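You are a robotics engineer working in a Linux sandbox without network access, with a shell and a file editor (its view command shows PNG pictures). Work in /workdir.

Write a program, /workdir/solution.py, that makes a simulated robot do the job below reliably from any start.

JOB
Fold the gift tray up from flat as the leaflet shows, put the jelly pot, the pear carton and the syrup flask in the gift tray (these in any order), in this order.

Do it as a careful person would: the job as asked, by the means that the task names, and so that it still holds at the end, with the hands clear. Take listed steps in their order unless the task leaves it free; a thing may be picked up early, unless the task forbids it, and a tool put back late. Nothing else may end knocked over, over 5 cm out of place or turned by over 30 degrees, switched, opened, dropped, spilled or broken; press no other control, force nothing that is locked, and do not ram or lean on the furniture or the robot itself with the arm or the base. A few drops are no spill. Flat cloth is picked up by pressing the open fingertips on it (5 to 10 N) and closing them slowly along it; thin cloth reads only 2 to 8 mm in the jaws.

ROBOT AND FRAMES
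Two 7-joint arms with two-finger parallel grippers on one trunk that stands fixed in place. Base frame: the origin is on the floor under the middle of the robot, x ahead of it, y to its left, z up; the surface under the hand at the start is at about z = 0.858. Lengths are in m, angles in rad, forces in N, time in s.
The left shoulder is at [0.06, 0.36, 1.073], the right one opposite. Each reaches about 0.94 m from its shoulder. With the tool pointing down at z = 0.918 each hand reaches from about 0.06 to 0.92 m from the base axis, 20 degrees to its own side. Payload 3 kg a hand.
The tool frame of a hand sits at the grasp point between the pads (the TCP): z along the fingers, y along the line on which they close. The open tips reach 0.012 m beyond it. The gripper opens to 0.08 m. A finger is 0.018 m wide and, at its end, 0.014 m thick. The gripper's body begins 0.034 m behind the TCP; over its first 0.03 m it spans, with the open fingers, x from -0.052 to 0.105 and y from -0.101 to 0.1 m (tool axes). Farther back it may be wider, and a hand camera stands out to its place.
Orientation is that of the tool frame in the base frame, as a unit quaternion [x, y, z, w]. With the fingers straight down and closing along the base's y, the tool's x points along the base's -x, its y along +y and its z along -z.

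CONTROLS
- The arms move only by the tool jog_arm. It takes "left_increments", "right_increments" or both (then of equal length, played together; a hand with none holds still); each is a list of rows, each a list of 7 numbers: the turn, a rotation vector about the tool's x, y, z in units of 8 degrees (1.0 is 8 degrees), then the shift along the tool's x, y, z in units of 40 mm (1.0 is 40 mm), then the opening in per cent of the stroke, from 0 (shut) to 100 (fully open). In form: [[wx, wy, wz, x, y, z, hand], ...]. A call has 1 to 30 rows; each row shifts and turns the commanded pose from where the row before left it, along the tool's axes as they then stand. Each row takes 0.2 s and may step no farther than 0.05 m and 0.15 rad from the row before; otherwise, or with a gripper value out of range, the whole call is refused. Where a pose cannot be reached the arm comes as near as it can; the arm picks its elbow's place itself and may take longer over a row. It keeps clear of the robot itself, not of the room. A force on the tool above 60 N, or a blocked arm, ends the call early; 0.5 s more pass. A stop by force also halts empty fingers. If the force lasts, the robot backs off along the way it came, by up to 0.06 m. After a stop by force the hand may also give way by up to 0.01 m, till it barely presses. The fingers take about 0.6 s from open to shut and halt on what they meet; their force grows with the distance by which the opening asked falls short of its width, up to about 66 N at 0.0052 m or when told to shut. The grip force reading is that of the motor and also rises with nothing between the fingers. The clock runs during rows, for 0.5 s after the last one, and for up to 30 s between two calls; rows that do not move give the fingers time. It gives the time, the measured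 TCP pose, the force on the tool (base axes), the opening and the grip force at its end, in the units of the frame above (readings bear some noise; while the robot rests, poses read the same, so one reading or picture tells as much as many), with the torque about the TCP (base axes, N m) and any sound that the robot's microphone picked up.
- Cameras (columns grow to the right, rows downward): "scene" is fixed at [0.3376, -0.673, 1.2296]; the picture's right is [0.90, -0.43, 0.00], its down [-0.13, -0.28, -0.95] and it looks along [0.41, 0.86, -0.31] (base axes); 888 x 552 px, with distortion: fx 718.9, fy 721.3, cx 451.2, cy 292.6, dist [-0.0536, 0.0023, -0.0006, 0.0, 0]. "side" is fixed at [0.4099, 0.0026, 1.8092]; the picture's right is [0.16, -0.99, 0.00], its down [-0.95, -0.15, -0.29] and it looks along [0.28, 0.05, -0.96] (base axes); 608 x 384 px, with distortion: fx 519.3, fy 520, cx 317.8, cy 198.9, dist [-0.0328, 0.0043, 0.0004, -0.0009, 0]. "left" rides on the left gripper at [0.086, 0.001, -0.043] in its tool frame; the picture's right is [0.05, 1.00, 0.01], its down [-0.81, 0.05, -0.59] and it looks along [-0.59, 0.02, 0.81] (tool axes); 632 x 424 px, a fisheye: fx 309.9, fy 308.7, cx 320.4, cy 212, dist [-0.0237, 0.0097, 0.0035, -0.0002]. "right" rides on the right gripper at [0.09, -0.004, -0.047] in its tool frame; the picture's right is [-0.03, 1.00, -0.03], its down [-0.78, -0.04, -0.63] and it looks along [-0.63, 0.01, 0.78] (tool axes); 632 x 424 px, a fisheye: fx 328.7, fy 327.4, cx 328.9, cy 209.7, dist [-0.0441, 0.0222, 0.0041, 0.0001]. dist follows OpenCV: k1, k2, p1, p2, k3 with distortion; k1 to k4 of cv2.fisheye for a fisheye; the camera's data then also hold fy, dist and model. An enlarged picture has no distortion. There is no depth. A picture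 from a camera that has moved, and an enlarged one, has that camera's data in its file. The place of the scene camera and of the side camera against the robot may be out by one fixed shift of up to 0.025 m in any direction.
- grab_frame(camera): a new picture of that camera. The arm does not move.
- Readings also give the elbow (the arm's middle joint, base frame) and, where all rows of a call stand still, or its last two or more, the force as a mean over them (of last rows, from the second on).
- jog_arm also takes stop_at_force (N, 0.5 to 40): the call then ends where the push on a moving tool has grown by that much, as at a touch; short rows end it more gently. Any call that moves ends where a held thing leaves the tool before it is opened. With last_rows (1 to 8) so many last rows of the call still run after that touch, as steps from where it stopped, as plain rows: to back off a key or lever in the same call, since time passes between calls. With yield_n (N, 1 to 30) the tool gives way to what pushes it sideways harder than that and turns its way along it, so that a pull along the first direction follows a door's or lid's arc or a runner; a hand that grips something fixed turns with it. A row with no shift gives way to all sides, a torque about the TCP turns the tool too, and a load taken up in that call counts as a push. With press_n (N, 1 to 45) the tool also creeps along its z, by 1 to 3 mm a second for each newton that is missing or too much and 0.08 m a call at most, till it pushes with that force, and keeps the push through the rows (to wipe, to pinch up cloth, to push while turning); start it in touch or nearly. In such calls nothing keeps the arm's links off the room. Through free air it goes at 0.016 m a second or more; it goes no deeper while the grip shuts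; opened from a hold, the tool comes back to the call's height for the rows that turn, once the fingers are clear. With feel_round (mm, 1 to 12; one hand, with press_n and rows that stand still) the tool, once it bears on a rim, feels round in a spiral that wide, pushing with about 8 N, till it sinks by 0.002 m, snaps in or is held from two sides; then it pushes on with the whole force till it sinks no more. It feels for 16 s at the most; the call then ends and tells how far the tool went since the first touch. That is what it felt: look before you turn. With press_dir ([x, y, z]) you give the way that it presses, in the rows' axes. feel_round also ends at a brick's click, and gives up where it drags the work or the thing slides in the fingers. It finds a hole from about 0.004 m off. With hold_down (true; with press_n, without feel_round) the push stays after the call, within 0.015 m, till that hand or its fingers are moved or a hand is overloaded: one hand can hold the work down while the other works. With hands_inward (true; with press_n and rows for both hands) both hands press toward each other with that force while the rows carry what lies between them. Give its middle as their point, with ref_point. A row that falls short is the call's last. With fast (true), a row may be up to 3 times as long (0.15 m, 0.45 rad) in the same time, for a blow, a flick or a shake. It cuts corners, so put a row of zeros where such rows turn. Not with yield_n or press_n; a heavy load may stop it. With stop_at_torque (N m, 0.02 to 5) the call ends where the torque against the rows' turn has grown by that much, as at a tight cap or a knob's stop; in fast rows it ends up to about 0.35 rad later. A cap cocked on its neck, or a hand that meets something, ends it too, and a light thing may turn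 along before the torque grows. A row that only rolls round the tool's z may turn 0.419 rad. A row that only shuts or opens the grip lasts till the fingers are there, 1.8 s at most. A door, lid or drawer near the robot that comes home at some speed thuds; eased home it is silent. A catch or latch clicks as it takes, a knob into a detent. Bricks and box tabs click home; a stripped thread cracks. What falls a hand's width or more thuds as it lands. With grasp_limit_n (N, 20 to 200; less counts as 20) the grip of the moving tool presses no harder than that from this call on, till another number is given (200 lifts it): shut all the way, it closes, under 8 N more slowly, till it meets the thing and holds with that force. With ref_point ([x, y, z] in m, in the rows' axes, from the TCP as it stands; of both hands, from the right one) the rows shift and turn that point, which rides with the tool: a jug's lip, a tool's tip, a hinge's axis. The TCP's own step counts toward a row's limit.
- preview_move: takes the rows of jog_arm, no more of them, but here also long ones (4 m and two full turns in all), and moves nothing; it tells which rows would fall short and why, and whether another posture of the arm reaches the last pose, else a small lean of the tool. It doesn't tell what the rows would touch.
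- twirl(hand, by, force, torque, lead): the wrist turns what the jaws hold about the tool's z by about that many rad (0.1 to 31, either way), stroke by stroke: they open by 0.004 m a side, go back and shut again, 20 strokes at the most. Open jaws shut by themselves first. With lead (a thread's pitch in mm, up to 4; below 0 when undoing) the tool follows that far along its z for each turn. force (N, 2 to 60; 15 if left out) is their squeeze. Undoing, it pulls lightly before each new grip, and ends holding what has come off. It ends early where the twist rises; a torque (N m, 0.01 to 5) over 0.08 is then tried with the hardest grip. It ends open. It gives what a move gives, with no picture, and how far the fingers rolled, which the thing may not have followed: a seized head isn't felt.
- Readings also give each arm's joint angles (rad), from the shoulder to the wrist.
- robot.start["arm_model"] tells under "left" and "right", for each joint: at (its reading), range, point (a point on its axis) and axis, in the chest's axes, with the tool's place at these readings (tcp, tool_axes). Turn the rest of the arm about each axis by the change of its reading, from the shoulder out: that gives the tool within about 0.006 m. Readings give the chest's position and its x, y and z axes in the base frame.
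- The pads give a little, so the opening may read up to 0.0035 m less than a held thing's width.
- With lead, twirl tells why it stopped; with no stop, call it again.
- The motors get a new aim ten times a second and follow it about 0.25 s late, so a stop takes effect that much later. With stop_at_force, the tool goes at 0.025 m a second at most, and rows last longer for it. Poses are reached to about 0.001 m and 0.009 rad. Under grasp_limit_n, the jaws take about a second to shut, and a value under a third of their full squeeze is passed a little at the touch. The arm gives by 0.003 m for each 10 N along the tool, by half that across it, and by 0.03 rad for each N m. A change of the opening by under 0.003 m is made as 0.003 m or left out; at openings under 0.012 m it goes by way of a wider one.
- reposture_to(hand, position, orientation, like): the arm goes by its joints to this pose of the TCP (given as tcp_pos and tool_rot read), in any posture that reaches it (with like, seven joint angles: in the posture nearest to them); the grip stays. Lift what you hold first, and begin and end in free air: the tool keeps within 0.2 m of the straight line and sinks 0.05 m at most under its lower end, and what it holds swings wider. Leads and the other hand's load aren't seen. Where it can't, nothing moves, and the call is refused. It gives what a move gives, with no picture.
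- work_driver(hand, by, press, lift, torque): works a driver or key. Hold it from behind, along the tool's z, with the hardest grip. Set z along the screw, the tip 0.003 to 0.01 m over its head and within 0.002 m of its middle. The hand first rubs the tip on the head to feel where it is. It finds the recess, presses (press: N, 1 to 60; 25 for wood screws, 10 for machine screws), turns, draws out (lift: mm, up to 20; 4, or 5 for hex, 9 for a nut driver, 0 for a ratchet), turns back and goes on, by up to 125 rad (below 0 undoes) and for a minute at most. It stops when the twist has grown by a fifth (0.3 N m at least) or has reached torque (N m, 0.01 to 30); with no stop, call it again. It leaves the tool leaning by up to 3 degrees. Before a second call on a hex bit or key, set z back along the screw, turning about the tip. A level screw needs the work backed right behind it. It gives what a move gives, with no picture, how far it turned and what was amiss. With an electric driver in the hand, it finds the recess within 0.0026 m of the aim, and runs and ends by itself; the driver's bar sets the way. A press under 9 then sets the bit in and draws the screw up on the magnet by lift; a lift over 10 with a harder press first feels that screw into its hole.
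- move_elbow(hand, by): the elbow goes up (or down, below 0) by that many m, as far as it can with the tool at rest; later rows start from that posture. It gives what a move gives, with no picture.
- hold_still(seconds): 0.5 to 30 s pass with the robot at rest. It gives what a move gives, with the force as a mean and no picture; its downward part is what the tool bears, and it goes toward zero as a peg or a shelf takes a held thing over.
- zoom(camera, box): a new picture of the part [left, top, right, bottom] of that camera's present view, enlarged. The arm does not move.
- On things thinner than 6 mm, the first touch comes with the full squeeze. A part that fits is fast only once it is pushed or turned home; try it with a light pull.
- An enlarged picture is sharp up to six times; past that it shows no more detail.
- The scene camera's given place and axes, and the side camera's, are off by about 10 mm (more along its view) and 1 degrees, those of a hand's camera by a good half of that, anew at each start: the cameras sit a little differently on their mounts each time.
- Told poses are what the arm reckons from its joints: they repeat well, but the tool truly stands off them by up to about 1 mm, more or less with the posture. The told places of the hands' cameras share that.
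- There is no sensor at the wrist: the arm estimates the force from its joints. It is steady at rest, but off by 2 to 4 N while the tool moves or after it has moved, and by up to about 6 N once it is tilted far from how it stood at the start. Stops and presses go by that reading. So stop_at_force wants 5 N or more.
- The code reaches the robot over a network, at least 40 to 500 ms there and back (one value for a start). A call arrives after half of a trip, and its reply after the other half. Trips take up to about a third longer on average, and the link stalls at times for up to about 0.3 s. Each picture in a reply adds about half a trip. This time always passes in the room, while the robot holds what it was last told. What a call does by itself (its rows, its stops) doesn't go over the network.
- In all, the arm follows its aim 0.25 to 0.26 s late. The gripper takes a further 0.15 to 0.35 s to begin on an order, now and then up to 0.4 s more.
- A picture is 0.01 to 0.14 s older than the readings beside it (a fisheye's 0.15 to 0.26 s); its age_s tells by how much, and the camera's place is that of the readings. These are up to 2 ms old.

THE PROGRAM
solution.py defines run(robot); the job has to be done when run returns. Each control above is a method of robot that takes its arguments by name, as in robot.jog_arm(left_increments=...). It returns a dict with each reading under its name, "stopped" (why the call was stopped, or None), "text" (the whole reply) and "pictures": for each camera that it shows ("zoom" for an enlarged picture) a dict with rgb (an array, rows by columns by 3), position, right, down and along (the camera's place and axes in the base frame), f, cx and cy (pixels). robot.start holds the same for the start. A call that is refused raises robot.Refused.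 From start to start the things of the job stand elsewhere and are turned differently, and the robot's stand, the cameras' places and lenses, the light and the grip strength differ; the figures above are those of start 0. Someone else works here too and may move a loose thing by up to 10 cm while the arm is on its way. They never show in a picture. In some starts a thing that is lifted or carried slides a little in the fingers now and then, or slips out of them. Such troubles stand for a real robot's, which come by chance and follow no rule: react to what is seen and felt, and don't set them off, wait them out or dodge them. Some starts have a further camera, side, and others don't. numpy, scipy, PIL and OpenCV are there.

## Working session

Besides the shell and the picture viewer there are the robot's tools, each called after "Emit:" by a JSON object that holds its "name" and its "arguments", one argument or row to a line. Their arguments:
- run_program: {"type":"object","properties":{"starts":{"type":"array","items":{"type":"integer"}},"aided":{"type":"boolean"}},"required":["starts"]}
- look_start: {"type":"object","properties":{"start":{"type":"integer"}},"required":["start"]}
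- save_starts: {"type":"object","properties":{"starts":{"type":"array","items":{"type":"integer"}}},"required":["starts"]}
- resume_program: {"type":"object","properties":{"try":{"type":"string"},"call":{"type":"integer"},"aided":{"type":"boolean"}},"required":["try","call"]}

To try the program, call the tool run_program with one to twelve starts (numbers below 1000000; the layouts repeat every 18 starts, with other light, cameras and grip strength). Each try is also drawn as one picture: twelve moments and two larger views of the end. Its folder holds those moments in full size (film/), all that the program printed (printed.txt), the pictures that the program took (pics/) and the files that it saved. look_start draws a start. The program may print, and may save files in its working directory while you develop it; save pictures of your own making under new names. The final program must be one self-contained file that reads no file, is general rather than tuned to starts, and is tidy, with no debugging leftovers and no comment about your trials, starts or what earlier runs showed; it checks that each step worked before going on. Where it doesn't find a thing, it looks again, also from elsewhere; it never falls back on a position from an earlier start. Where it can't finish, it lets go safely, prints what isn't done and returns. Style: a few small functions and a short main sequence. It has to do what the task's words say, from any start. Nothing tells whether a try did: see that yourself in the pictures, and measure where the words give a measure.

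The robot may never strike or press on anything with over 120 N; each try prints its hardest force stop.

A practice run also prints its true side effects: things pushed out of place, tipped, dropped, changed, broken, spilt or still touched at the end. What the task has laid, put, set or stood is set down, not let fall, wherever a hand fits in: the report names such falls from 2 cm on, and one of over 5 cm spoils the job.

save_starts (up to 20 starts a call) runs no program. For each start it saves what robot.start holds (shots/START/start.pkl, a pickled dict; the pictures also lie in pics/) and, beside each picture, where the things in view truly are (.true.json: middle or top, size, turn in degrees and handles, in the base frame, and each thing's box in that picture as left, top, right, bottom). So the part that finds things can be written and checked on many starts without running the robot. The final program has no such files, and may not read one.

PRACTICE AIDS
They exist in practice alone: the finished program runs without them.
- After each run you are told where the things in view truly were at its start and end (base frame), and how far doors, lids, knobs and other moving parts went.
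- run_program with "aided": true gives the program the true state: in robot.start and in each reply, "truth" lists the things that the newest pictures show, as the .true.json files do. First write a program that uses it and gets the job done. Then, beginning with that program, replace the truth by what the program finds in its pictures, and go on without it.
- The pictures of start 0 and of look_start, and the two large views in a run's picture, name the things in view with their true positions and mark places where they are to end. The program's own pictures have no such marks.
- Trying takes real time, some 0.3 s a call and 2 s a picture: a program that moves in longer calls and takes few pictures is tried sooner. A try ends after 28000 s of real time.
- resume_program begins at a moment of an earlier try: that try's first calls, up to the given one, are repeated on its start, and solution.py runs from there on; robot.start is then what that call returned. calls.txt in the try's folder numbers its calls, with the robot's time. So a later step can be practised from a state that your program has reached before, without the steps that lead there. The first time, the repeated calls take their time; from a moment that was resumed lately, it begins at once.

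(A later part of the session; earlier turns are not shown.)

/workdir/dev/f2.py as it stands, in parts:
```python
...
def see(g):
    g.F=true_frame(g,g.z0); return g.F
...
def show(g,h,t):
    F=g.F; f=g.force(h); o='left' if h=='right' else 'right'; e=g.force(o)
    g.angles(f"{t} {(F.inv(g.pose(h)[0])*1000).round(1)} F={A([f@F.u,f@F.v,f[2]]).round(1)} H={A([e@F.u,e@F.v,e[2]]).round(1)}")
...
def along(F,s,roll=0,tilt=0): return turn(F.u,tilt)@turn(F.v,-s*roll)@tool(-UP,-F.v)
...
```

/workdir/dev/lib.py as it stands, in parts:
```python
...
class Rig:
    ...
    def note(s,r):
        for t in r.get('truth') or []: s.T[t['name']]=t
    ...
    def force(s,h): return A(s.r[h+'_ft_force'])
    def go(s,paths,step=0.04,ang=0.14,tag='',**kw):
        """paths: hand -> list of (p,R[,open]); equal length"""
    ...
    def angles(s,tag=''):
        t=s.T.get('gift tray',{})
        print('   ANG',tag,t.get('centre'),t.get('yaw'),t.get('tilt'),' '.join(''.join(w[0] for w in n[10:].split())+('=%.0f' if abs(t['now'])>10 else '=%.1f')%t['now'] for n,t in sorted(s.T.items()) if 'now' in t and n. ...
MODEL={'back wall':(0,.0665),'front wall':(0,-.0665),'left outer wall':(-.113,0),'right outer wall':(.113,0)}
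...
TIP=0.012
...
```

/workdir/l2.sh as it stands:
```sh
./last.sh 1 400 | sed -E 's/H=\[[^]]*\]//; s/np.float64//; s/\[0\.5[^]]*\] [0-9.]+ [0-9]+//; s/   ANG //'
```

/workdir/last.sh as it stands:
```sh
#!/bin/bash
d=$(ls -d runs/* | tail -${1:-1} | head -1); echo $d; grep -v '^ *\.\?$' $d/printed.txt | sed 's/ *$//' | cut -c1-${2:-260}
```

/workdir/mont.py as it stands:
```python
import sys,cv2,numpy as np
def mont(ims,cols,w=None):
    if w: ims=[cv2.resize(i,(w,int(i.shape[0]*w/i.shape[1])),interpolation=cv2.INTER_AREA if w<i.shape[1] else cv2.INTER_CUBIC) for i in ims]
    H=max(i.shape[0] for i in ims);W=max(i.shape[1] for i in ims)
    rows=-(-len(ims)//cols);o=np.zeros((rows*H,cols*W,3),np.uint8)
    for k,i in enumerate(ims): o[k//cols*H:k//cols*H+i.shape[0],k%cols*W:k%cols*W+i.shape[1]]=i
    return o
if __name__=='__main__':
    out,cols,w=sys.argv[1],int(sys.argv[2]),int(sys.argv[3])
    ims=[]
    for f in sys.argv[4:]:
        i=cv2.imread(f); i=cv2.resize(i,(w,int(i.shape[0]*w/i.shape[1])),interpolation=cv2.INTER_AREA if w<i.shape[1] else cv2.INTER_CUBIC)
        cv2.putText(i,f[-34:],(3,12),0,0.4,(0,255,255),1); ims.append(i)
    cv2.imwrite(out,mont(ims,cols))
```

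```bash
cd /workdir && ./l2.sh | sed -E 's/ lbe=77 lfe=76//; s/  +/ /g'
```

```text
runs/054_start8
in [185.6 0.7 14. ] F=[ 7.5 -0.6 2.1] bw=87 fw=85 rbe=79 rfe=76
30 [164.1 0.6 55.7] F=[8.7 1.1 6.8] bw=87 fw=85 rbe=79 rfe=76 riw=35 rwt=23
set [191.8 -0.2 20. ] F=[ 0.4 -0.1 2.6] bw=87 fw=85 rbe=79 rfe=76 riw=14 row=0.8 rwt=7.7
(209, 7) [182.6 -0.2 20.1] F=[ 4.6 -0.8 1.6] bw=87 fw=85 rbe=79 rfe=76 riw=15 rwt=8.2
(196, 22) [171.1 -0.1 37.3] F=[ 8.6 -0.2 4.5] bw=87 fw=85 rbe=79 rfe=76 riw=30 rwt=17
(180, 33) [153.9 -0. 48. ] F=[ 4.9 -0.5 1.4] bw=87 fw=85 rbe=80 rfe=77 riw=52 rwt=22
(170, 41) [143.7 0.1 54.9] F=[ 2.1 -0.2 0.8] bw=87 fw=85 rbe=79 rfe=76 riw=60 row=4.8 rwt=22
(159, 52, 50) [134.9 -0. 65.8] F=[ 3.7 -0.5 1.1] bw=87 fw=85 rbe=79 rfe=76 riw=60 row=17 rwt=23
(146, 61, 46) [124. -0. 74.4] F=[3.2 1.3 1.1] bw=87 fw=85 rbe=79 rfe=76 riw=62 row=30 rwt=23
(130, 67, 42) [110.5 -0.2 81. ] F=[2.2 0.3 1.9] bw=85 fw=82 rbe=81 rfe=79 riw=62 row=44 rwt=23
(113, 69, 38) [95.1 -0.2 82.8] F=[2.2 0.8 3. ] bw=84 fw=82 rbe=84 rfe=83 riw=63 row=59 rwt=22
(102, 68, 34) [85.8 -0. 81.3] F=[ 3.6 -1.9 3.7] bw=84 fw=82 rbe=86 rfe=85 riw=64 row=68 rwt=22
free [169.1 -0.2 123.7] F=[-0.2 1.2 0.1] bw=84 fw=82 rbe=79 rfe=76 riw=34 row=32 rwt=9.9
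(160, 64, 0) [174.8 -0.1 75.8] F=[2.9 0.5 0.7] bw=84 fw=82 rbe=79 rfe=76 riw=40 row=35 rwt=12
(135, 72, 20) [159.2 0. 84.2] F=[ 2.6 -0.8 1.5] bw=84 fw=82 rbe=82 rfe=80 riw=49 row=51 rwt=16
(113, 74, 40) [147.7 0.1 86.4] F=[3.2 0.8 1.6] bw=84 fw=82 rbe=86 rfe=84 riw=51 row=67 rwt=17
(95, 70, 50) [134.4 -0.1 83. ] F=[2.6 0.8 4.1] bw=84 fw=82 rbe=88 rfe=88 riw=53 row=81 rwt=17
(80, 62, 40) [114.7 -0.2 74.5] F=[ 4.4 -0.2 3.2] bw=84 fw=81 rbe=91 rfe=91 riw=58 row=91 rwt=21
(78, 130, 56) [104.4 0.2 68.9] F=[ 3.1 -0.8 4.2] bw=84 fw=81 rbe=92 rfe=91 riw=65 row=91 rwt=24
(78, 128, 40) [103.2 0.2 53.8] F=[ 2.3 -0.6 4.9] bw=84 fw=81 rbe=92 rfe=91 riw=86 row=91 rwt=28
(82, 128, 28) [105.1 0. 41.5] F=[-0.1 1.9 4.9] bw=84 fw=81 rbe=90 rfe=91 riw=107 row=90 rwt=27
(86, 119, 25, 4) [103. 0.2 37.9] F=[-0.5 1.3 4.1] bw=84 fw=81 rbe=90 rfe=89 riw=118 row=89 rwt=25
(93, 118, 22, 4) [104.7 -0.1 34.7] F=[-3.8 0.8 4.6] bw=84 fw=81 rbe=90 rfe=90 riw=125 row=90 rwt=27
shut [109.2 -0.2 32.3] F=[-3.6 1.7 1.6] bw=84 fw=82 rbe=90 rfe=90 riw=123 row=90 rwt=47
0.0131 9.7
(12, 0.0116) [110.3 0.6 27.9] F=[-1.4 -0.1 11.6] bw=84 fw=83 rbe=90 rfe=90 riw=122 row=90 rwt=54
(6, 0.0112) [110.2 0.8 21.6] F=[ 1.1 1.5 11.2] bw=84 fw=83 rbe=90 rfe=90 riw=121 row=90 rwt=56
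(2, 0.011) [110.5 1. 20.8] F=[ 1.4 -0.9 18.2] bw=84 fw=83 rbe=90 rfe=90 riw=120 row=90 rwt=57
[240.2] left n=2 p=[110.9 2.6 20.1] e=[ 2.6 0.9 10.1] 1.3deg F=[ 0.8 -0.3 3.5] gap=0.0108 gf=1.6 stopped in row 2 (left hand): the held thing left the tool; the commanded pose is now the measured one
(-2, 0.0108) [110.9 2.6 20.1] F=[-0.3 0.8 3.5] bw=84 fw=84 rbe=90 rfe=90 riw=113 row=90 rwt=65
(-6, 0.011) [110.7 2.7 19.6] F=[ 3.7 -7.3 35.4] bw=84 fw=84 rbe=90 rfe=90 riw=108 row=90 rwt=70
(-10, 0.011) [110.6 2.8 19.1] F=[ 4.4 -10.9 42.9] bw=84 fw=84 rbe=90 rfe=90 riw=108 row=90 rwt=70
(-13, 0.011) [110.5 3.1 19. ] F=[ 5.1 -11.2 48.8] bw=84 fw=84 rbe=90 rfe=90 riw=108 row=90 rwt=70
open [110. 0.6 20.3] F=[2.2 1.5 8.4] bw=84 fw=84 rbe=90 rfe=90 riw=71 row=90 rwt=62
free [109.9 0.3 129.4] F=[-0.5 0.3 0.8] bw=84 fw=84 rbe=83 rfe=82 riw=71 row=52 rwt=39
in [-185.8 -0. 14.6] F=[-5.1 1. 4.8] bw=84 fw=84 rbe=83 rfe=82 riw=71 row=52 rwt=39
30 [-164.1 0.2 55. ] F=[-9.5 -0.5 8.1] bw=84 fw=84 liw=42 lwt=15 rbe=83 rfe=82 riw=71 row=52 rwt=39
set [-191.7 -0.9 19.2] F=[0.2 1.9 2.1] bw=84 fw=84 liw=18 lwt=4.8 rbe=83 rfe=82 riw=71 row=52 rwt=39
(209, 7) [-182.7 -0.5 20.1] F=[-3.1 2.4 -0.9] bw=84 fw=84 liw=18 lwt=4.8 rbe=83 rfe=82 riw=71 row=52 rwt=39
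(196, 22) [-171.1 -0.2 37.2] F=[-7.2 -0.7 4.2] bw=84 fw=84 liw=36 lwt=11 rbe=83 rfe=82 riw=71 row=52 rwt=39
(180, 33) [-154.1 -0.1 47.3] F=[-3.2 0.5 1.2] bw=84 fw=84 lbe=90 lfe=76 liw=57 lwt=16 rbe=83 rfe=82 riw=71 row=52 rwt=39
(170, 41) [-143.2 -0.2 55. ] F=[-2.8 2.6 1.4] bw=84 fw=84 liw=64 low=5.7 lwt=16 rbe=83 rfe=82 riw=71 row=52 rwt=39
(159, 52, 50) [-135.7 -0.3 64.8] F=[-3. -0.3 0.3] bw=84 fw=84 liw=66 low=17 lwt=17 rbe=83 rfe=82 riw=71 row=52 rwt=39
(146, 61, 46) [-124.5 0. 74.4] F=[-1.7 -0.4 -1.3] bw=84 fw=84 liw=67 low=30 lwt=17 rbe=83 rfe=82 riw=71 row=52 rwt=39
(130, 67, 42) [-110.4 -0.2 80.4] F=[-2.9 0.4 1.2] bw=82 fw=84 lbe=79 lfe=78 liw=69 low=44 lwt=17 rbe=82 rfe=81 riw=71 row=52 rwt=39
(113, 69, 38) [-95.4 -0.3 82.5] F=[-2.1 0.1 1.7] bw=82 fw=84 lbe=83 lfe=83 liw=69 low=59 lwt=16 rbe=81 rfe=81 riw=71 row=52 rwt=39
(102, 68, 34) [-86.7 -0.2 81.4] F=[-1.6 1. 1.2] bw=82 fw=81 lbe=85 lfe=85 liw=70 low=68 lwt=16 rbe=81 rfe=81 riw=71 row=52 rwt=39
free [-169.6 -0.1 122.3] F=[ 0.8 0.8 -1.6] bw=82 fw=81 liw=38 low=31 lwt=6.2 rbe=81 rfe=81 riw=71 row=52 rwt=39
(160, 64, 0) [-173.9 0.1 75.9] F=[-1.9 0.7 -0.7] bw=82 fw=81 liw=46 low=35 lwt=7.9 rbe=81 rfe=81 riw=71 row=52 rwt=39
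(135, 72, 20) [-159.7 -0.1 83.9] F=[-0.7 0.4 1.3] bw=82 fw=81 lbe=81 lfe=80 liw=55 low=50 lwt=11 rbe=81 rfe=80 riw=71 row=52 rwt=39
(113, 74, 40) [-147.8 0. 86.3] F=[-1.4 1.7 1.3] bw=82 fw=81 lbe=85 lfe=84 liw=57 low=66 lwt=12 rbe=81 rfe=80 riw=71 row=52 rwt=39
(95, 70, 50) [-134.2 -0.4 82.4] F=[-2.8 1.7 0.7] bw=82 fw=81 lbe=88 lfe=88 liw=60 low=81 lwt=13 rbe=81 rfe=80 riw=71 row=52 rwt=39
(80, 62, 40) [-115.1 0.3 74.6] F=[-2.6 1. 2.1] bw=82 fw=81 lbe=90 lfe=90 liw=65 low=91 lwt=16 rbe=81 rfe=80 riw=71 row=52 rwt=39
(78, 130, 56) [-104.6 -0. 68.7] F=[-3.1 0.4 2.3] bw=82 fw=81 lbe=92 lfe=92 liw=74 low=91 lwt=18 rbe=81 rfe=80 riw=71 row=52 rwt=39
(78, 128, 40) [-103.4 -0.4 52.9] F=[-0.8 2.9 3. ] bw=82 fw=81 lbe=91 lfe=91 liw=99 low=91 lwt=18 rbe=81 rfe=80 riw=71 row=52 rwt=39
(82, 128, 28) [-105. -0.9 40.7] F=[0.9 0.2 2.8] bw=82 fw=81 lbe=90 lfe=90 liw=118 low=90 lwt=17 rbe=81 rfe=80 riw=71 row=52 rwt=39
(86, 119, 25, 4) [-102. -1. 37.3] F=[3.9 0.6 1.5] bw=82 fw=81 lbe=90 lfe=90 liw=127 low=90 lwt=16 rbe=81 rfe=80 riw=71 row=51 rwt=39
(93, 118, 22, 4) [-103. -0.8 34.8] F=[6.5 1.7 0. ] bw=82 fw=81 lbe=90 lfe=90 liw=128 low=90 lwt=21 rbe=81 rfe=80 riw=71 row=50 rwt=39
shut [-107.5 -1.4 32.9] F=[9.8 1.9 0.9] bw=82 fw=82 lbe=90 lfe=90 liw=125 low=90 lwt=39 rbe=81 rfe=80 riw=71 row=49 rwt=39
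0.0165 13.6
(12, 0.0108) [-110.3 -0.9 29.4] F=[-0.9 -4.1 10.7] bw=83 fw=82 lbe=90 lfe=90 liw=121 low=90 lwt=55 rbe=81 rfe=81 riw=71 row=48 rwt=39
(6, 0.0104) [-110.4 0.3 23.6] F=[-0.6 -0.2 9.5] bw=83 fw=82 lbe=90 lfe=90 liw=121 low=90 lwt=57 rbe=81 rfe=81 riw=71 row=48 rwt=39
(2, 0.0099) [-110.7 0.2 21.4] F=[-1.3 -0.6 13.3] bw=83 fw=82 lbe=90 lfe=90 liw=120 low=90 lwt=58 rbe=81 rfe=81 riw=71 row=48 rwt=39
(-2, 0.0101) [-110.6 0.6 21.1] F=[-4.3 -3.3 21.1] bw=83 fw=82 lbe=90 lfe=90 liw=118 low=90 lwt=61 rbe=81 rfe=81 riw=71 row=48 rwt=39
(-6, 0.0106) [-110.3 0.8 20.5] F=[-6.3 -5.9 26.4] bw=84 fw=82 lbe=90 lfe=90 liw=112 low=90 lwt=66 rbe=81 rfe=81 riw=71 row=48 rwt=39
(-10, 0.011) [-110.1 1. 20.1] F=[-7.7 -5.9 32.3] bw=84 fw=82 lbe=90 lfe=90 liw=109 low=90 lwt=69 rbe=82 rfe=82 riw=71 row=48 rwt=39
(-13, 0.011) [-110. 1.1 20. ] F=[-10.1 -8.8 38.4] bw=84 fw=82 lbe=90 lfe=90 liw=108 low=90 lwt=69 rbe=82 rfe=82 riw=71 row=48 rwt=39
(-16, 0.0112) [-110. 1.2 20. ] F=[-12.2 -11.1 44.3] bw=84 fw=82 lbe=90 lfe=90 liw=108 low=90 lwt=69 rbe=82 rfe=82 riw=71 row=48 rwt=39
open [-111.4 0.7 21.9] F=[-1.1 1.9 5.8] bw=84 fw=82 lbe=90 lfe=90 liw=75 low=90 lwt=53 rbe=82 rfe=82 riw=71 row=48 rwt=39
free [-110.3 0.3 130.4] F=[-0.5 0.4 -1.3] bw=84 fw=82 lbe=82 lfe=82 liw=72 low=52 lwt=39 rbe=82 rfe=82 riw=71 row=48 rwt=39
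```

```bash
cd /workdir && for n in 044 045 046; do echo == $n; grep -v '^ *\.\?$' runs/${n}_start8/printed.txt | cut -c1-400 | sed -E 's/H=\[[^]]*\]//; s/np.float64//; s/\[0\.5[^]]*\] [0-9.]+ [0-9]+//; s/   ANG //; s/  +/ /g; s/ l[bf]e=[0-9]+//g' | grep -A1 -E "wt=(6[5-9]|7[0-9]|8[0-9])" | grep -v '^--' | tail -16; done; ls runs/044_start8; python3 - <<'E'
import json,glob
f=sorted(glob.glob('/workdir/shots/16/pics/*.true.json'))
seen=set()
for x in f:
    d=json.load(open(x)); d=d if isinstance(d,list) else d.get('things',d)
    for t in d:
        if t['name'].startswith('gift tray') and ('right' in t['name'] or t['name'] in('gift tray','gift tray inside')) and t['name'] not in seen and 'board' not in t['name']:
            seen.add(t['name']); print({k:v for k,v in t.items() if k!='box'})
E
```

```text
== 044
== 045
== 046
(88, 45) [114.7 0.5 76. ] F=[ 2.5 -0.5 4.8] bw=73 fw=75 rbe=83 rfe=83 riw=12 row=70 rwt=72
(88, 65) [110.1 0.8 73.6] F=[ 1. -2.4 11.7] bw=73 fw=75 rbe=89 rfe=86 riw=16 row=73 rwt=70
(88, 85) [107.3 1. 70. ] F=[-1. -3.4 17.7] bw=74 fw=75 rbe=92 rfe=89 riw=34 row=76 rwt=59
-0.01 [110.7 2.3 19.6] F=[ 6.6 -10.9 42.3] bw=84 fw=84 rbe=90 rfe=90 riw=110 row=90 rwt=70
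-0.015 [111. 2.7 18.8] F=[ 7.7 -12.6 51.1] bw=84 fw=84 rbe=90 rfe=90 riw=105 row=90 rwt=75
open [109.6 0.4 21.1] F=[ 0.4 -0.9 0.1] bw=84 fw=84 rbe=90 rfe=90 riw=104 row=90 rwt=75
free [109.7 -0.5 130.2] F=[0.8 1.5 1.5] bw=84 fw=84 rbe=90 rfe=90 riw=104 row=90 rwt=75
calls.txt
film
film.png
pics
printed.txt
solution.py
{'name': 'gift tray', 'centre': [0.594, 0.168, 0.865], 'size': [0.226, 0.133, 0.003], 'yaw': -91.0, 'tilt': 0, 'foot_top_z': [0.864, 0.867]}
{'name': 'gift tray inside', 'top': [0.598, 0.168, 0.867], 'size': [0.182, 0.106], 'yaw': -91.0}
{'name': 'gift tray right inner wall', 'centre': [0.591, -0.024, 0.865], 'handles': [[0.59, -0.039, 0.865]], 'moves': 'turns', 'axis': [-1.0, 0.02, 0.0], 'pivot': [0.591, 0.0, 0.865], 'now': 0.0, 'shut_open': [90.0, 0.0]}
{'name': 'gift tray right wall top', 'centre': [0.591, 0.003, 0.865], 'moves': 'turns', 'axis': [-1.0, 0.02, 0.0], 'pivot': [0.591, 0.007, 0.865], 'now': 0.0, 'shut_open': [90.0, 0.0]}
{'name': 'gift tray right front ear', 'centre': [0.502, 0.03, 0.865], 'handles': [[0.506, 0.005, 0.865]], 'moves': 'turns', 'axis': [-1.0, 0.02, 0.0], 'pivot': [0.501, 0.06, 0.865], 'now': 0.0, 'shut_open': [90.0, 0.0]}
{'name': 'gift tray right outer wall', 'centre': [0.592, 0.031, 0.865], 'moves': 'turns', 'axis': [-1.0, 0.02, 0.0], 'pivot': [0.592, 0.055, 0.865], 'now': 0.0, 'shut_open': [90.0, 0.0]}
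```

```bash
cd /workdir && sed -n '104,120p' runs/054_start8/calls.txt | tr '\n' ';'; sed -i "s/('=%.0f' if abs(t\['now'\])>10 else '=%.1f')/('=%.0f' if abs(t['now'])>10 and not getattr(s,'fine',0) else '=%.1f')/" dev/lib.py; cat > dev/m.py <<'E'
def main(g,robot):
    g.note(robot.hold_still(seconds=0.5)); g.quiet=True; g.z0=.8646; g.rest={}; g.fine=1
    F=see(g); s=1; W='left'
    def J(inner,outer,z,tilt=0): return F(s*(inner+outer)/2000,0,z/1000+TIP),along(F,s,0,tilt),(outer-inner)/.8
    show(g,W,'start')
    d=3
    g.go({W:[J(110-d,110+d,20,4)]*5},step=.004,grasp_limit_n=200); show(g,W,('shut',g.r[W+'_finger_gap'],g.r[W+'_grasp_force']))
    for z in (12,6,2,0,-2,-4,-6,-8,-10,-12,-14,-16,-18):
        if 'click' in g.r['text'] or g.force(W)[2]>52: break
        g.go({W:[J(110-d,110+d,z,4)]},step=.002); show(g,W,(z,g.r[W+'_finger_gap'],g.r[W+'_grasp_force']))
E
cat dev/lib.py dev/f2.py dev/m.py > solution.py
```

```text
104 229.1 s jog_arm;105 230.2 s jog_arm;106 231.5 s jog_arm;107 234.2 s jog_arm;108 235.9 s jog_arm;109 237.2 s jog_arm;110 238.6 s jog_arm;111 240.2 s jog_arm;112 242.6 s jog_arm;113 243.9 s jog_arm;114 245.1 s jog_arm;115 248.6 s jog_arm;116 250.1 s jog_arm;117 251.4 s jog_arm;118 255.1 s jog_arm;119 257.7 s jog_arm;120 259.8 s jog_arm;
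```

Emit:
{"name": "resume_program", "arguments": {
  "try": "054_start8",
  "call": 106,
  "aided": true
}}

```text
start 8: the program ran to its end; ended at 246 s after 11 calls; force stops 0; side effects: gift tray is still touched; gift tray right side is still touched; gift tray right inner is still touched; gift tray right roll is still touched; picture: runs/055_start8/film.png
truly, at the start (base frame, m): gift tray middle [0.597, 0.071, 0.866], turned 116.0 degrees; jelly pot middle [0.644, -0.24, 0.912], turned -103.0 degrees; gift tray inside top [0.593, 0.069, 0.867], turned 116.0 degrees; pear carton middle [0.558, -0.201, 0.921], turned 34.0 degrees; syrup flask middle [0.484, -0.155, 0.941], turned -6.0 degrees; hazelnut cup middle [0.523, -0.353, 0.902], turned -110.0 degrees; gift tray right back ear middle [0.456, 0.157, 0.866], turned to 0.0 degrees (shut 90.0, open 0.0); gift tray right outer wall middle [0.537, 0.195, 0.866], turned to 0.0 degrees (shut 90.0, open 0.0); gift tray right wall top middle [0.525, 0.219, 0.866], turned to 0.0 degrees (shut 90.0, open 0.0); gift tray back wall middle [0.515, 0.032, 0.866], turned to 0.0 degrees (shut 90.0, open 0.0); gift tray right inner wall middle [0.513, 0.244, 0.866], turned to 0.0 degrees (shut 90.0, open 0.0); gift tray right board middle [0.562, -0.196, 0.871], turned 65.0 degrees; gift tray right front ear middle [0.617, 0.235, 0.866], turned to 0.0 degrees (shut 90.0, open 0.0); gift tray front wall middle [0.679, 0.11, 0.866], turned to 0.0 degrees (shut 90.0, open 0.0); gift tray left back ear middle [0.577, -0.093, 0.866], turned to 0.0 degrees (shut 90.0, open 0.0); gift tray left outer wall middle [0.657, -0.053, 0.866], turned to 0.0 degrees (shut 90.0, open 0.0)
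truly, at the end (base frame, m): gift tray middle [0.537, 0.185, 0.866], turned 90.0 degrees; jelly pot middle [0.644, -0.24, 0.912], turned -103.0 degrees; gift tray inside top [0.533, 0.185, 0.867], turned 90.0 degrees; pear carton middle [0.558, -0.201, 0.921], turned 34.0 degrees; syrup flask middle [0.484, -0.155, 0.941], turned -6.0 degrees; gift tray right outer wall middle [0.536, 0.298, 0.89], turned to 89.5 degrees (shut 90.0, open 0.0); gift tray right inner wall middle [0.536, 0.292, 0.891], turned to 98.6 degrees (shut 90.0, open 0.0); gift tray right wall top middle [0.536, 0.295, 0.914], turned to 81.8 degrees (shut 90.0, open 0.0); gift tray right front ear middle [0.575, 0.295, 0.891], turned to 89.5 degrees (shut 90.0, open 0.0); gift tray right back ear middle [0.497, 0.295, 0.891], turned to 89.5 degrees (shut 90.0, open 0.0); gift tray left back ear middle [0.498, 0.068, 0.891], turned to 77.2 degrees (shut 90.0, open 0.0); gift tray back wall middle [0.468, 0.184, 0.89], turned to 85.2 degrees (shut 90.0, open 0.0); gift tray left outer wall middle [0.538, 0.048, 0.866], turned to 0.1 degrees (shut 90.0, open 0.0); gift tray left wall top middle [0.538, 0.02, 0.866], turned to 0.1 degrees (shut 90.0, open 0.0); gift tray front wall middle [0.605, 0.186, 0.89], turned to 85.2 degrees (shut 90.0, open 0.0); gift tray left front ear middle [0.578, 0.068, 0.891], turned to 76.1 degrees (shut 90.0, open 0.0)
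truly, parts that move: gift tray right back ear turns from 90 (shut) to 0 (open) degrees: 0 at the start, 0 to 91.6 on the way, 89.5 at the end; gift tray right outer wall turns from 90 (shut) to 0 (open) degrees: 0 at the start, 0 to 90.7 on the way, 89.5 at the end; gift tray right wall top turns from 90 (shut) to 0 (open) degrees: 0 at the start, 0 to 81.8 on the way, 81.8 at the end; gift tray back wall turns from 90 (shut) to 0 (open) degrees: 0 at the start, 0 to 86.6 on the way, 85.2 at the end; gift tray right inner wall turns from 90 (shut) to 0 (open) degrees: 0 at the start, 0 to 125.1 on the way, 98.6 at the end; gift tray right front ear turns from 90 (shut) to 0 (open) degrees: 0 at the start, 0 to 91.3 on the way, 89.5 at the end; gift tray front wall turns from 90 (shut) to 0 (open) degrees: 0 at the start, 0 to 85.2 on the way, 85.2 at the end; gift tray left back ear turns from 90 (shut) to 0 (open) degrees: 0 at the start, 0 to 77.2 on the way, 77.2 at the end
                                                                                                                                                                                                                                                                                                                                                                                                                                                                                                                                                                                                                                                                                                                                                                                                                                                                                                                                                                                                                                                                                                                                                                                                                                                                                                                                                                                                                                                             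                                                                                                                                                                                                                                                                                                                                                                                                                                                                                                                                                                                                                                                                                                                                                                                                                                                                                                                                                                                                                                                                                                                                     .
```

```bash
cd /workdir && ./l2.sh | sed -E 's/ l[bf]e=[0-9.]+//g; s/  +/ /g'
```

```text
runs/055_start8
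start [103.8 -0.3 34.8] F=[-3.8 0.8 4.6] bw=83.6 fw=81.7 rbe=89.8 rfe=89.8 riw=125.1 row=90.3 rwt=27.6
('shut', 0.0131, 12.8) [108.7 -0.5 30.7] F=[-5.9 0.9 2.3] bw=83.8 fw=82.3 rbe=89.9 rfe=89.9 riw=124.3 row=90.5 rwt=46.6
(12, 0.0091, 11.1) [110.8 -0.4 29.3] F=[-1.8 -4.5 15.6] bw=84.0 fw=82.9 rbe=90.0 rfe=90.0 riw=121.6 row=90.6 rwt=57.2
(6, 0.0091, 11.1) [110.8 0.4 26.5] F=[-1.8 -4.6 22.3] bw=84.0 fw=83.1 rbe=90.0 rfe=90.0 riw=119.3 row=90.5 rwt=60.2
(2, 0.0091, 10.4) [110.7 1.1 22.7] F=[-0.5 -2.7 23.4] bw=84.1 fw=83.2 rbe=90.0 rfe=90.0 riw=118.6 row=90.5 rwt=60.9
(0, 0.0091, 10.7) [110.9 1.3 21.2] F=[-0.6 -2.6 24. ] bw=84.1 fw=83.3 rbe=90.0 rfe=90.0 riw=118.3 row=90.5 rwt=61.2
(-2, 0.0091, 11.0) [110.9 1.4 20.2] F=[-0.4 -4.2 27.1] bw=84.1 fw=83.4 rbe=89.9 rfe=89.9 riw=117.6 row=90.4 rwt=61.9
(-4, 0.0091, 10.5) [111. 1.6 19.9] F=[-0.3 -5.6 31.4] bw=84.1 fw=83.6 rbe=89.7 rfe=89.7 riw=114.4 row=90.2 rwt=65.4
(-6, 0.0093, 11.4) [111. 2. 19.3] F=[ 0. -9. 35.7] bw=84.1 fw=83.8 rbe=89.6 rfe=89.6 riw=109.3 row=89.9 rwt=70.8
(-8, 0.0095, 11.5) [111. 2.1 18.8] F=[ 0.3 -7.5 36.9] bw=84.1 fw=84.1 rbe=89.6 rfe=89.6 riw=104.4 row=89.7 rwt=75.9
[245.8] left n=2 p=[110.9 2.1 18.2] e=[ 2.1 0.9 16.2] 1.4deg F=[-9.1 0.2 40.4] gap=0.0095 gf=11.9 heard: click, click
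(-10, 0.0095, 11.9) [110.9 2.1 18.2] F=[ 0.2 -9.1 40.4] bw=84.4 fw=84.4 rbe=89.5 rfe=89.5 riw=99.2 row=89.5 rwt=81.2
```

```bash
cd /workdir && cat dev/tab.py | head -20; cat dev/topv.py | head -40; python3 - <<'E'
import sys; sys.path.insert(0,'/workdir/dev')
import json,glob,collections
c=collections.Counter()
for s in range(18):
    seen={}
    for x in glob.glob(f'/workdir/shots/{s}/pics/*.true.json')+glob.glob(f'/workdir/shots/{s+18}/pics/*.true.json'):
        d=json.load(open(x)); d=d if isinstance(d,list) else d.get('things',d)
        for t in d:
            if 'now' not in t: seen[t['name']]=t
    c.update(seen.keys())
    if s==0:
        for t in seen.values(): print({k:v for k,v in t.items() if k!='box'})
print(c)
E
```

```text
import json,glob,numpy as np
def truth(s):
    T={}
    for f in glob.glob(f'/workdir/shots/{s}/pics/*.true.json'):
        for t in json.load(open(f))['things']: T[t['name'] if t['name']!='juice glass' and 'cup' not in t['name'] else t['name']+str(t.get('centre'))]=t
    return T
if __name__=='__main__':
  for s in [k+j for k in range(18) for j in (0,18)]:
    T=truth(s); c=np.array(T['gift tray']['centre']); r=lambda t:'(%d,%d)'%tuple((np.array(t['centre'])-c)[:2]*100)
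    print(s,c,(T['gift tray']['yaw'])%180-90,*[r(T[n]) for n in ('jelly pot','pear carton','syrup flask')],'glass',*[r(t) for n,t in T.items() if n.startswith('juice')])
import numpy as np,cv2,pickle,sys
sys.path.insert(0,'.')
from mont import mont
def project(k,P):
    d=P-k['position']; x,y,z=d@k['right'],d@k['down'],d@k['along']; z=np.maximum(z,1e-6); x=x/z;y=y/z
    D=k.get('dist'); r2=x*x+y*y
    if k.get('model')=='fisheye':
        r=np.sqrt(r2)+1e-12;t=np.arctan(r);s=t*(1+D[0]*t**2+D[1]*t**4+D[2]*t**6+D[3]*t**8)/r;x,y=x*s,y*s
    elif D is not None:
        s=1+D[0]*r2+D[1]*r2**2+D[4]*r2**3; x,y=x*s+2*D[2]*x*y+D[3]*(r2+2*x*x),y*s+D[2]*(r2+2*y*y)+2*D[3]*x*y
    return np.stack([k['cx']+k['f']*x,k['cy']+k.get('fy',k['f'])*y],-1)
if __name__=='__main__':
  ims=[]
  for s in range(18):
    st=pickle.load(open(f'shots/{s}/start.pkl','rb'))
    X,Y=np.meshgrid(np.arange(1.0,0.2,-.0025),np.arange(.72,-.48,-.0025),indexing='ij')
    P=np.stack([X,Y,X*0+.86],-1); o=None
    for c,m in (('left',Y>0.02),('right',Y<=0.02)):
        k=st['pictures'][c]; uv=project(k,P).astype(np.float32); im=cv2.remap(k['rgb'][...,::-1],uv[...,0],uv[...,1],1)
        o=im if o is None else np.where(m[...,None],im,o)
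    k=st['pictures']['side']; uv=project(k,P).astype(np.float32); im=cv2.remap(k['rgb'][...,::-1],uv[...,0],uv[...,1],1)
    o=np.where(o.sum(-1,keepdims=True)==0,im,o).copy()
    for x in (.4,.6,.8): cv2.line(o,(0,int((1-x)/.0025)),(480,int((1-x)/.0025)),(0,255,0),1)
    for y in (0,): cv2.line(o,(int((.72-y)/.0025),0),(int((.72-y)/.0025),320),(0,255,0),1)
    cv2.putText(o,str(s),(5,25),0,.9,(0,255,255),2); ims.append(o)
  cv2.imwrite('v/a.png',mont(ims,4))
{'name': 'gift tray', 'centre': [0.638, 0.159, 0.859], 'size': [0.226, 0.133, 0.003], 'yaw': -42.0, 'tilt': 0, 'foot_top_z': [0.858, 0.861]}
{'name': 'jelly pot', 'centre': [0.517, -0.149, 0.901], 'size': [0.049, 0.049, 0.062], 'yaw': -99.0, 'tilt': 0, 'foot_top_z': [0.87, 0.932]}
{'name': 'gift tray inside', 'top': [0.641, 0.162, 0.861], 'size': [0.182, 0.106], 'yaw': -42.0}
{'name': 'pear carton', 'centre': [0.591, -0.2, 0.915], 'size': [0.06, 0.043, 0.091], 'yaw': 162.0, 'tilt': 0, 'foot_top_z': [0.87, 0.96]}
{'name': 'syrup flask', 'centre': [0.667, -0.227, 0.931], 'size': [0.044, 0.044, 0.122], 'yaw': -177.0, 'tilt': 0, 'foot_top_z': [0.87, 0.992]}
{'name': 'gift tray right board', 'centre': [0.598, -0.188, 0.864], 'size': [0.118, 0.252, 0.012], 'yaw': -113.0, 'tilt': 0, 'foot_top_z': [0.858, 0.87]}
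{'name': 'hazelnut cup', 'centre': [0.559, -0.398, 0.896], 'size': [0.104, 0.072, 0.075], 'yaw': -132.0, 'tilt': 0, 'foot_top_z': [0.858, 0.933], 'handles': [[0.529, -0.432, 0.899]]}
{'name': 'juice glass', 'centre': [0.699, 0.566, 0.901], 'size': [0.068, 0.068, 0.085], 'yaw': 84.0, 'tilt': 0, 'foot_top_z': [0.858, 0.943]}
{'name': 'oat cup', 'centre': [0.568, -0.503, 0.896], 'size': [0.104, 0.072, 0.075], 'yaw': -111.0, 'tilt': 0, 'foot_top_z': [0.858, 0.933], 'handles': [[0.552, -0.545, 0.899]]}
Counter({'gift tray': 18, 'jelly pot': 18, 'gift tray inside': 18, 'pear carton': 18, 'syrup flask': 18, 'gift tray right board': 18, 'hazelnut cup': 17, 'juice glass': 12, 'oat cup': 8, 'orange half': 5, 'muesli bowl': 2, 'gift tray leaflet': 2})
```

```bash
cd /workdir && python3 dev/topv.py && python3 dev/tab.py | awk 'NR%2==1' 
```

```text
0 [0.638 0.159 0.859] 48.0 (-12,-30) (-4,-35) (2,-38) glass (4,30) (6,40)
1 [0.554 0.249 0.868] 16.0 (0,-32) (8,-27) (17,-24) glass (-6,34)
2 [0.557 0.203 0.857] 2.0 (-6,-36) (2,-38) (11,-36) glass
3 [0.634 0.166 0.858] 10.0 (0,-34) (7,-28) (14,-26) glass
4 [0.735 0.206 0.857] -25.0 (-18,-27) (-10,-29) (-3,-32) glass (0,33)
5 [0.67  0.102 0.871] 4.0 (-10,-31) (-1,-31) (6,-30) glass (1,33)
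6 [0.619 0.161 0.857] 23.0 (-4,-32) (6,-29) (13,-26) glass
7 [0.604 0.211 0.867] -8.0 (-8,-32) (1,-34) (8,-35) glass
8 [0.597 0.071 0.866] 26.0 (4,-31) (-3,-27) (-11,-22) glass
9 [0.541 0.284 0.863] -44.0 (0,-31) (6,-30) (17,-27) glass
10 [0.682 0.187 0.858] 43.0 (-2,-33) (6,-31) (13,-28) glass (-10,31)
11 [0.665 0.236 0.857] -17.0 (-4,-36) (5,-35) (14,-31) glass (-11,32)
12 [0.663 0.2   0.868] -50.0 (-8,-24) (0,-28) (7,-30) glass
13 [0.593 0.121 0.871] 39.0 (-1,-33) (7,-34) (18,-36) glass (-1,35)
14 [0.599 0.205 0.852] -14.0 (-8,-30) (2,-30) (11,-30) glass
15 [0.578 0.204 0.854] -8.0 (2,-32) (10,-31) (18,-30) glass
16 [0.594 0.168 0.865] -1.0 (6,-33) (12,-30) (20,-24) glass (-7,33)
17 [ 0.612 -0.002  0.852] -8.0 (5,-31) (-4,-30) (-11,-27) glass
```

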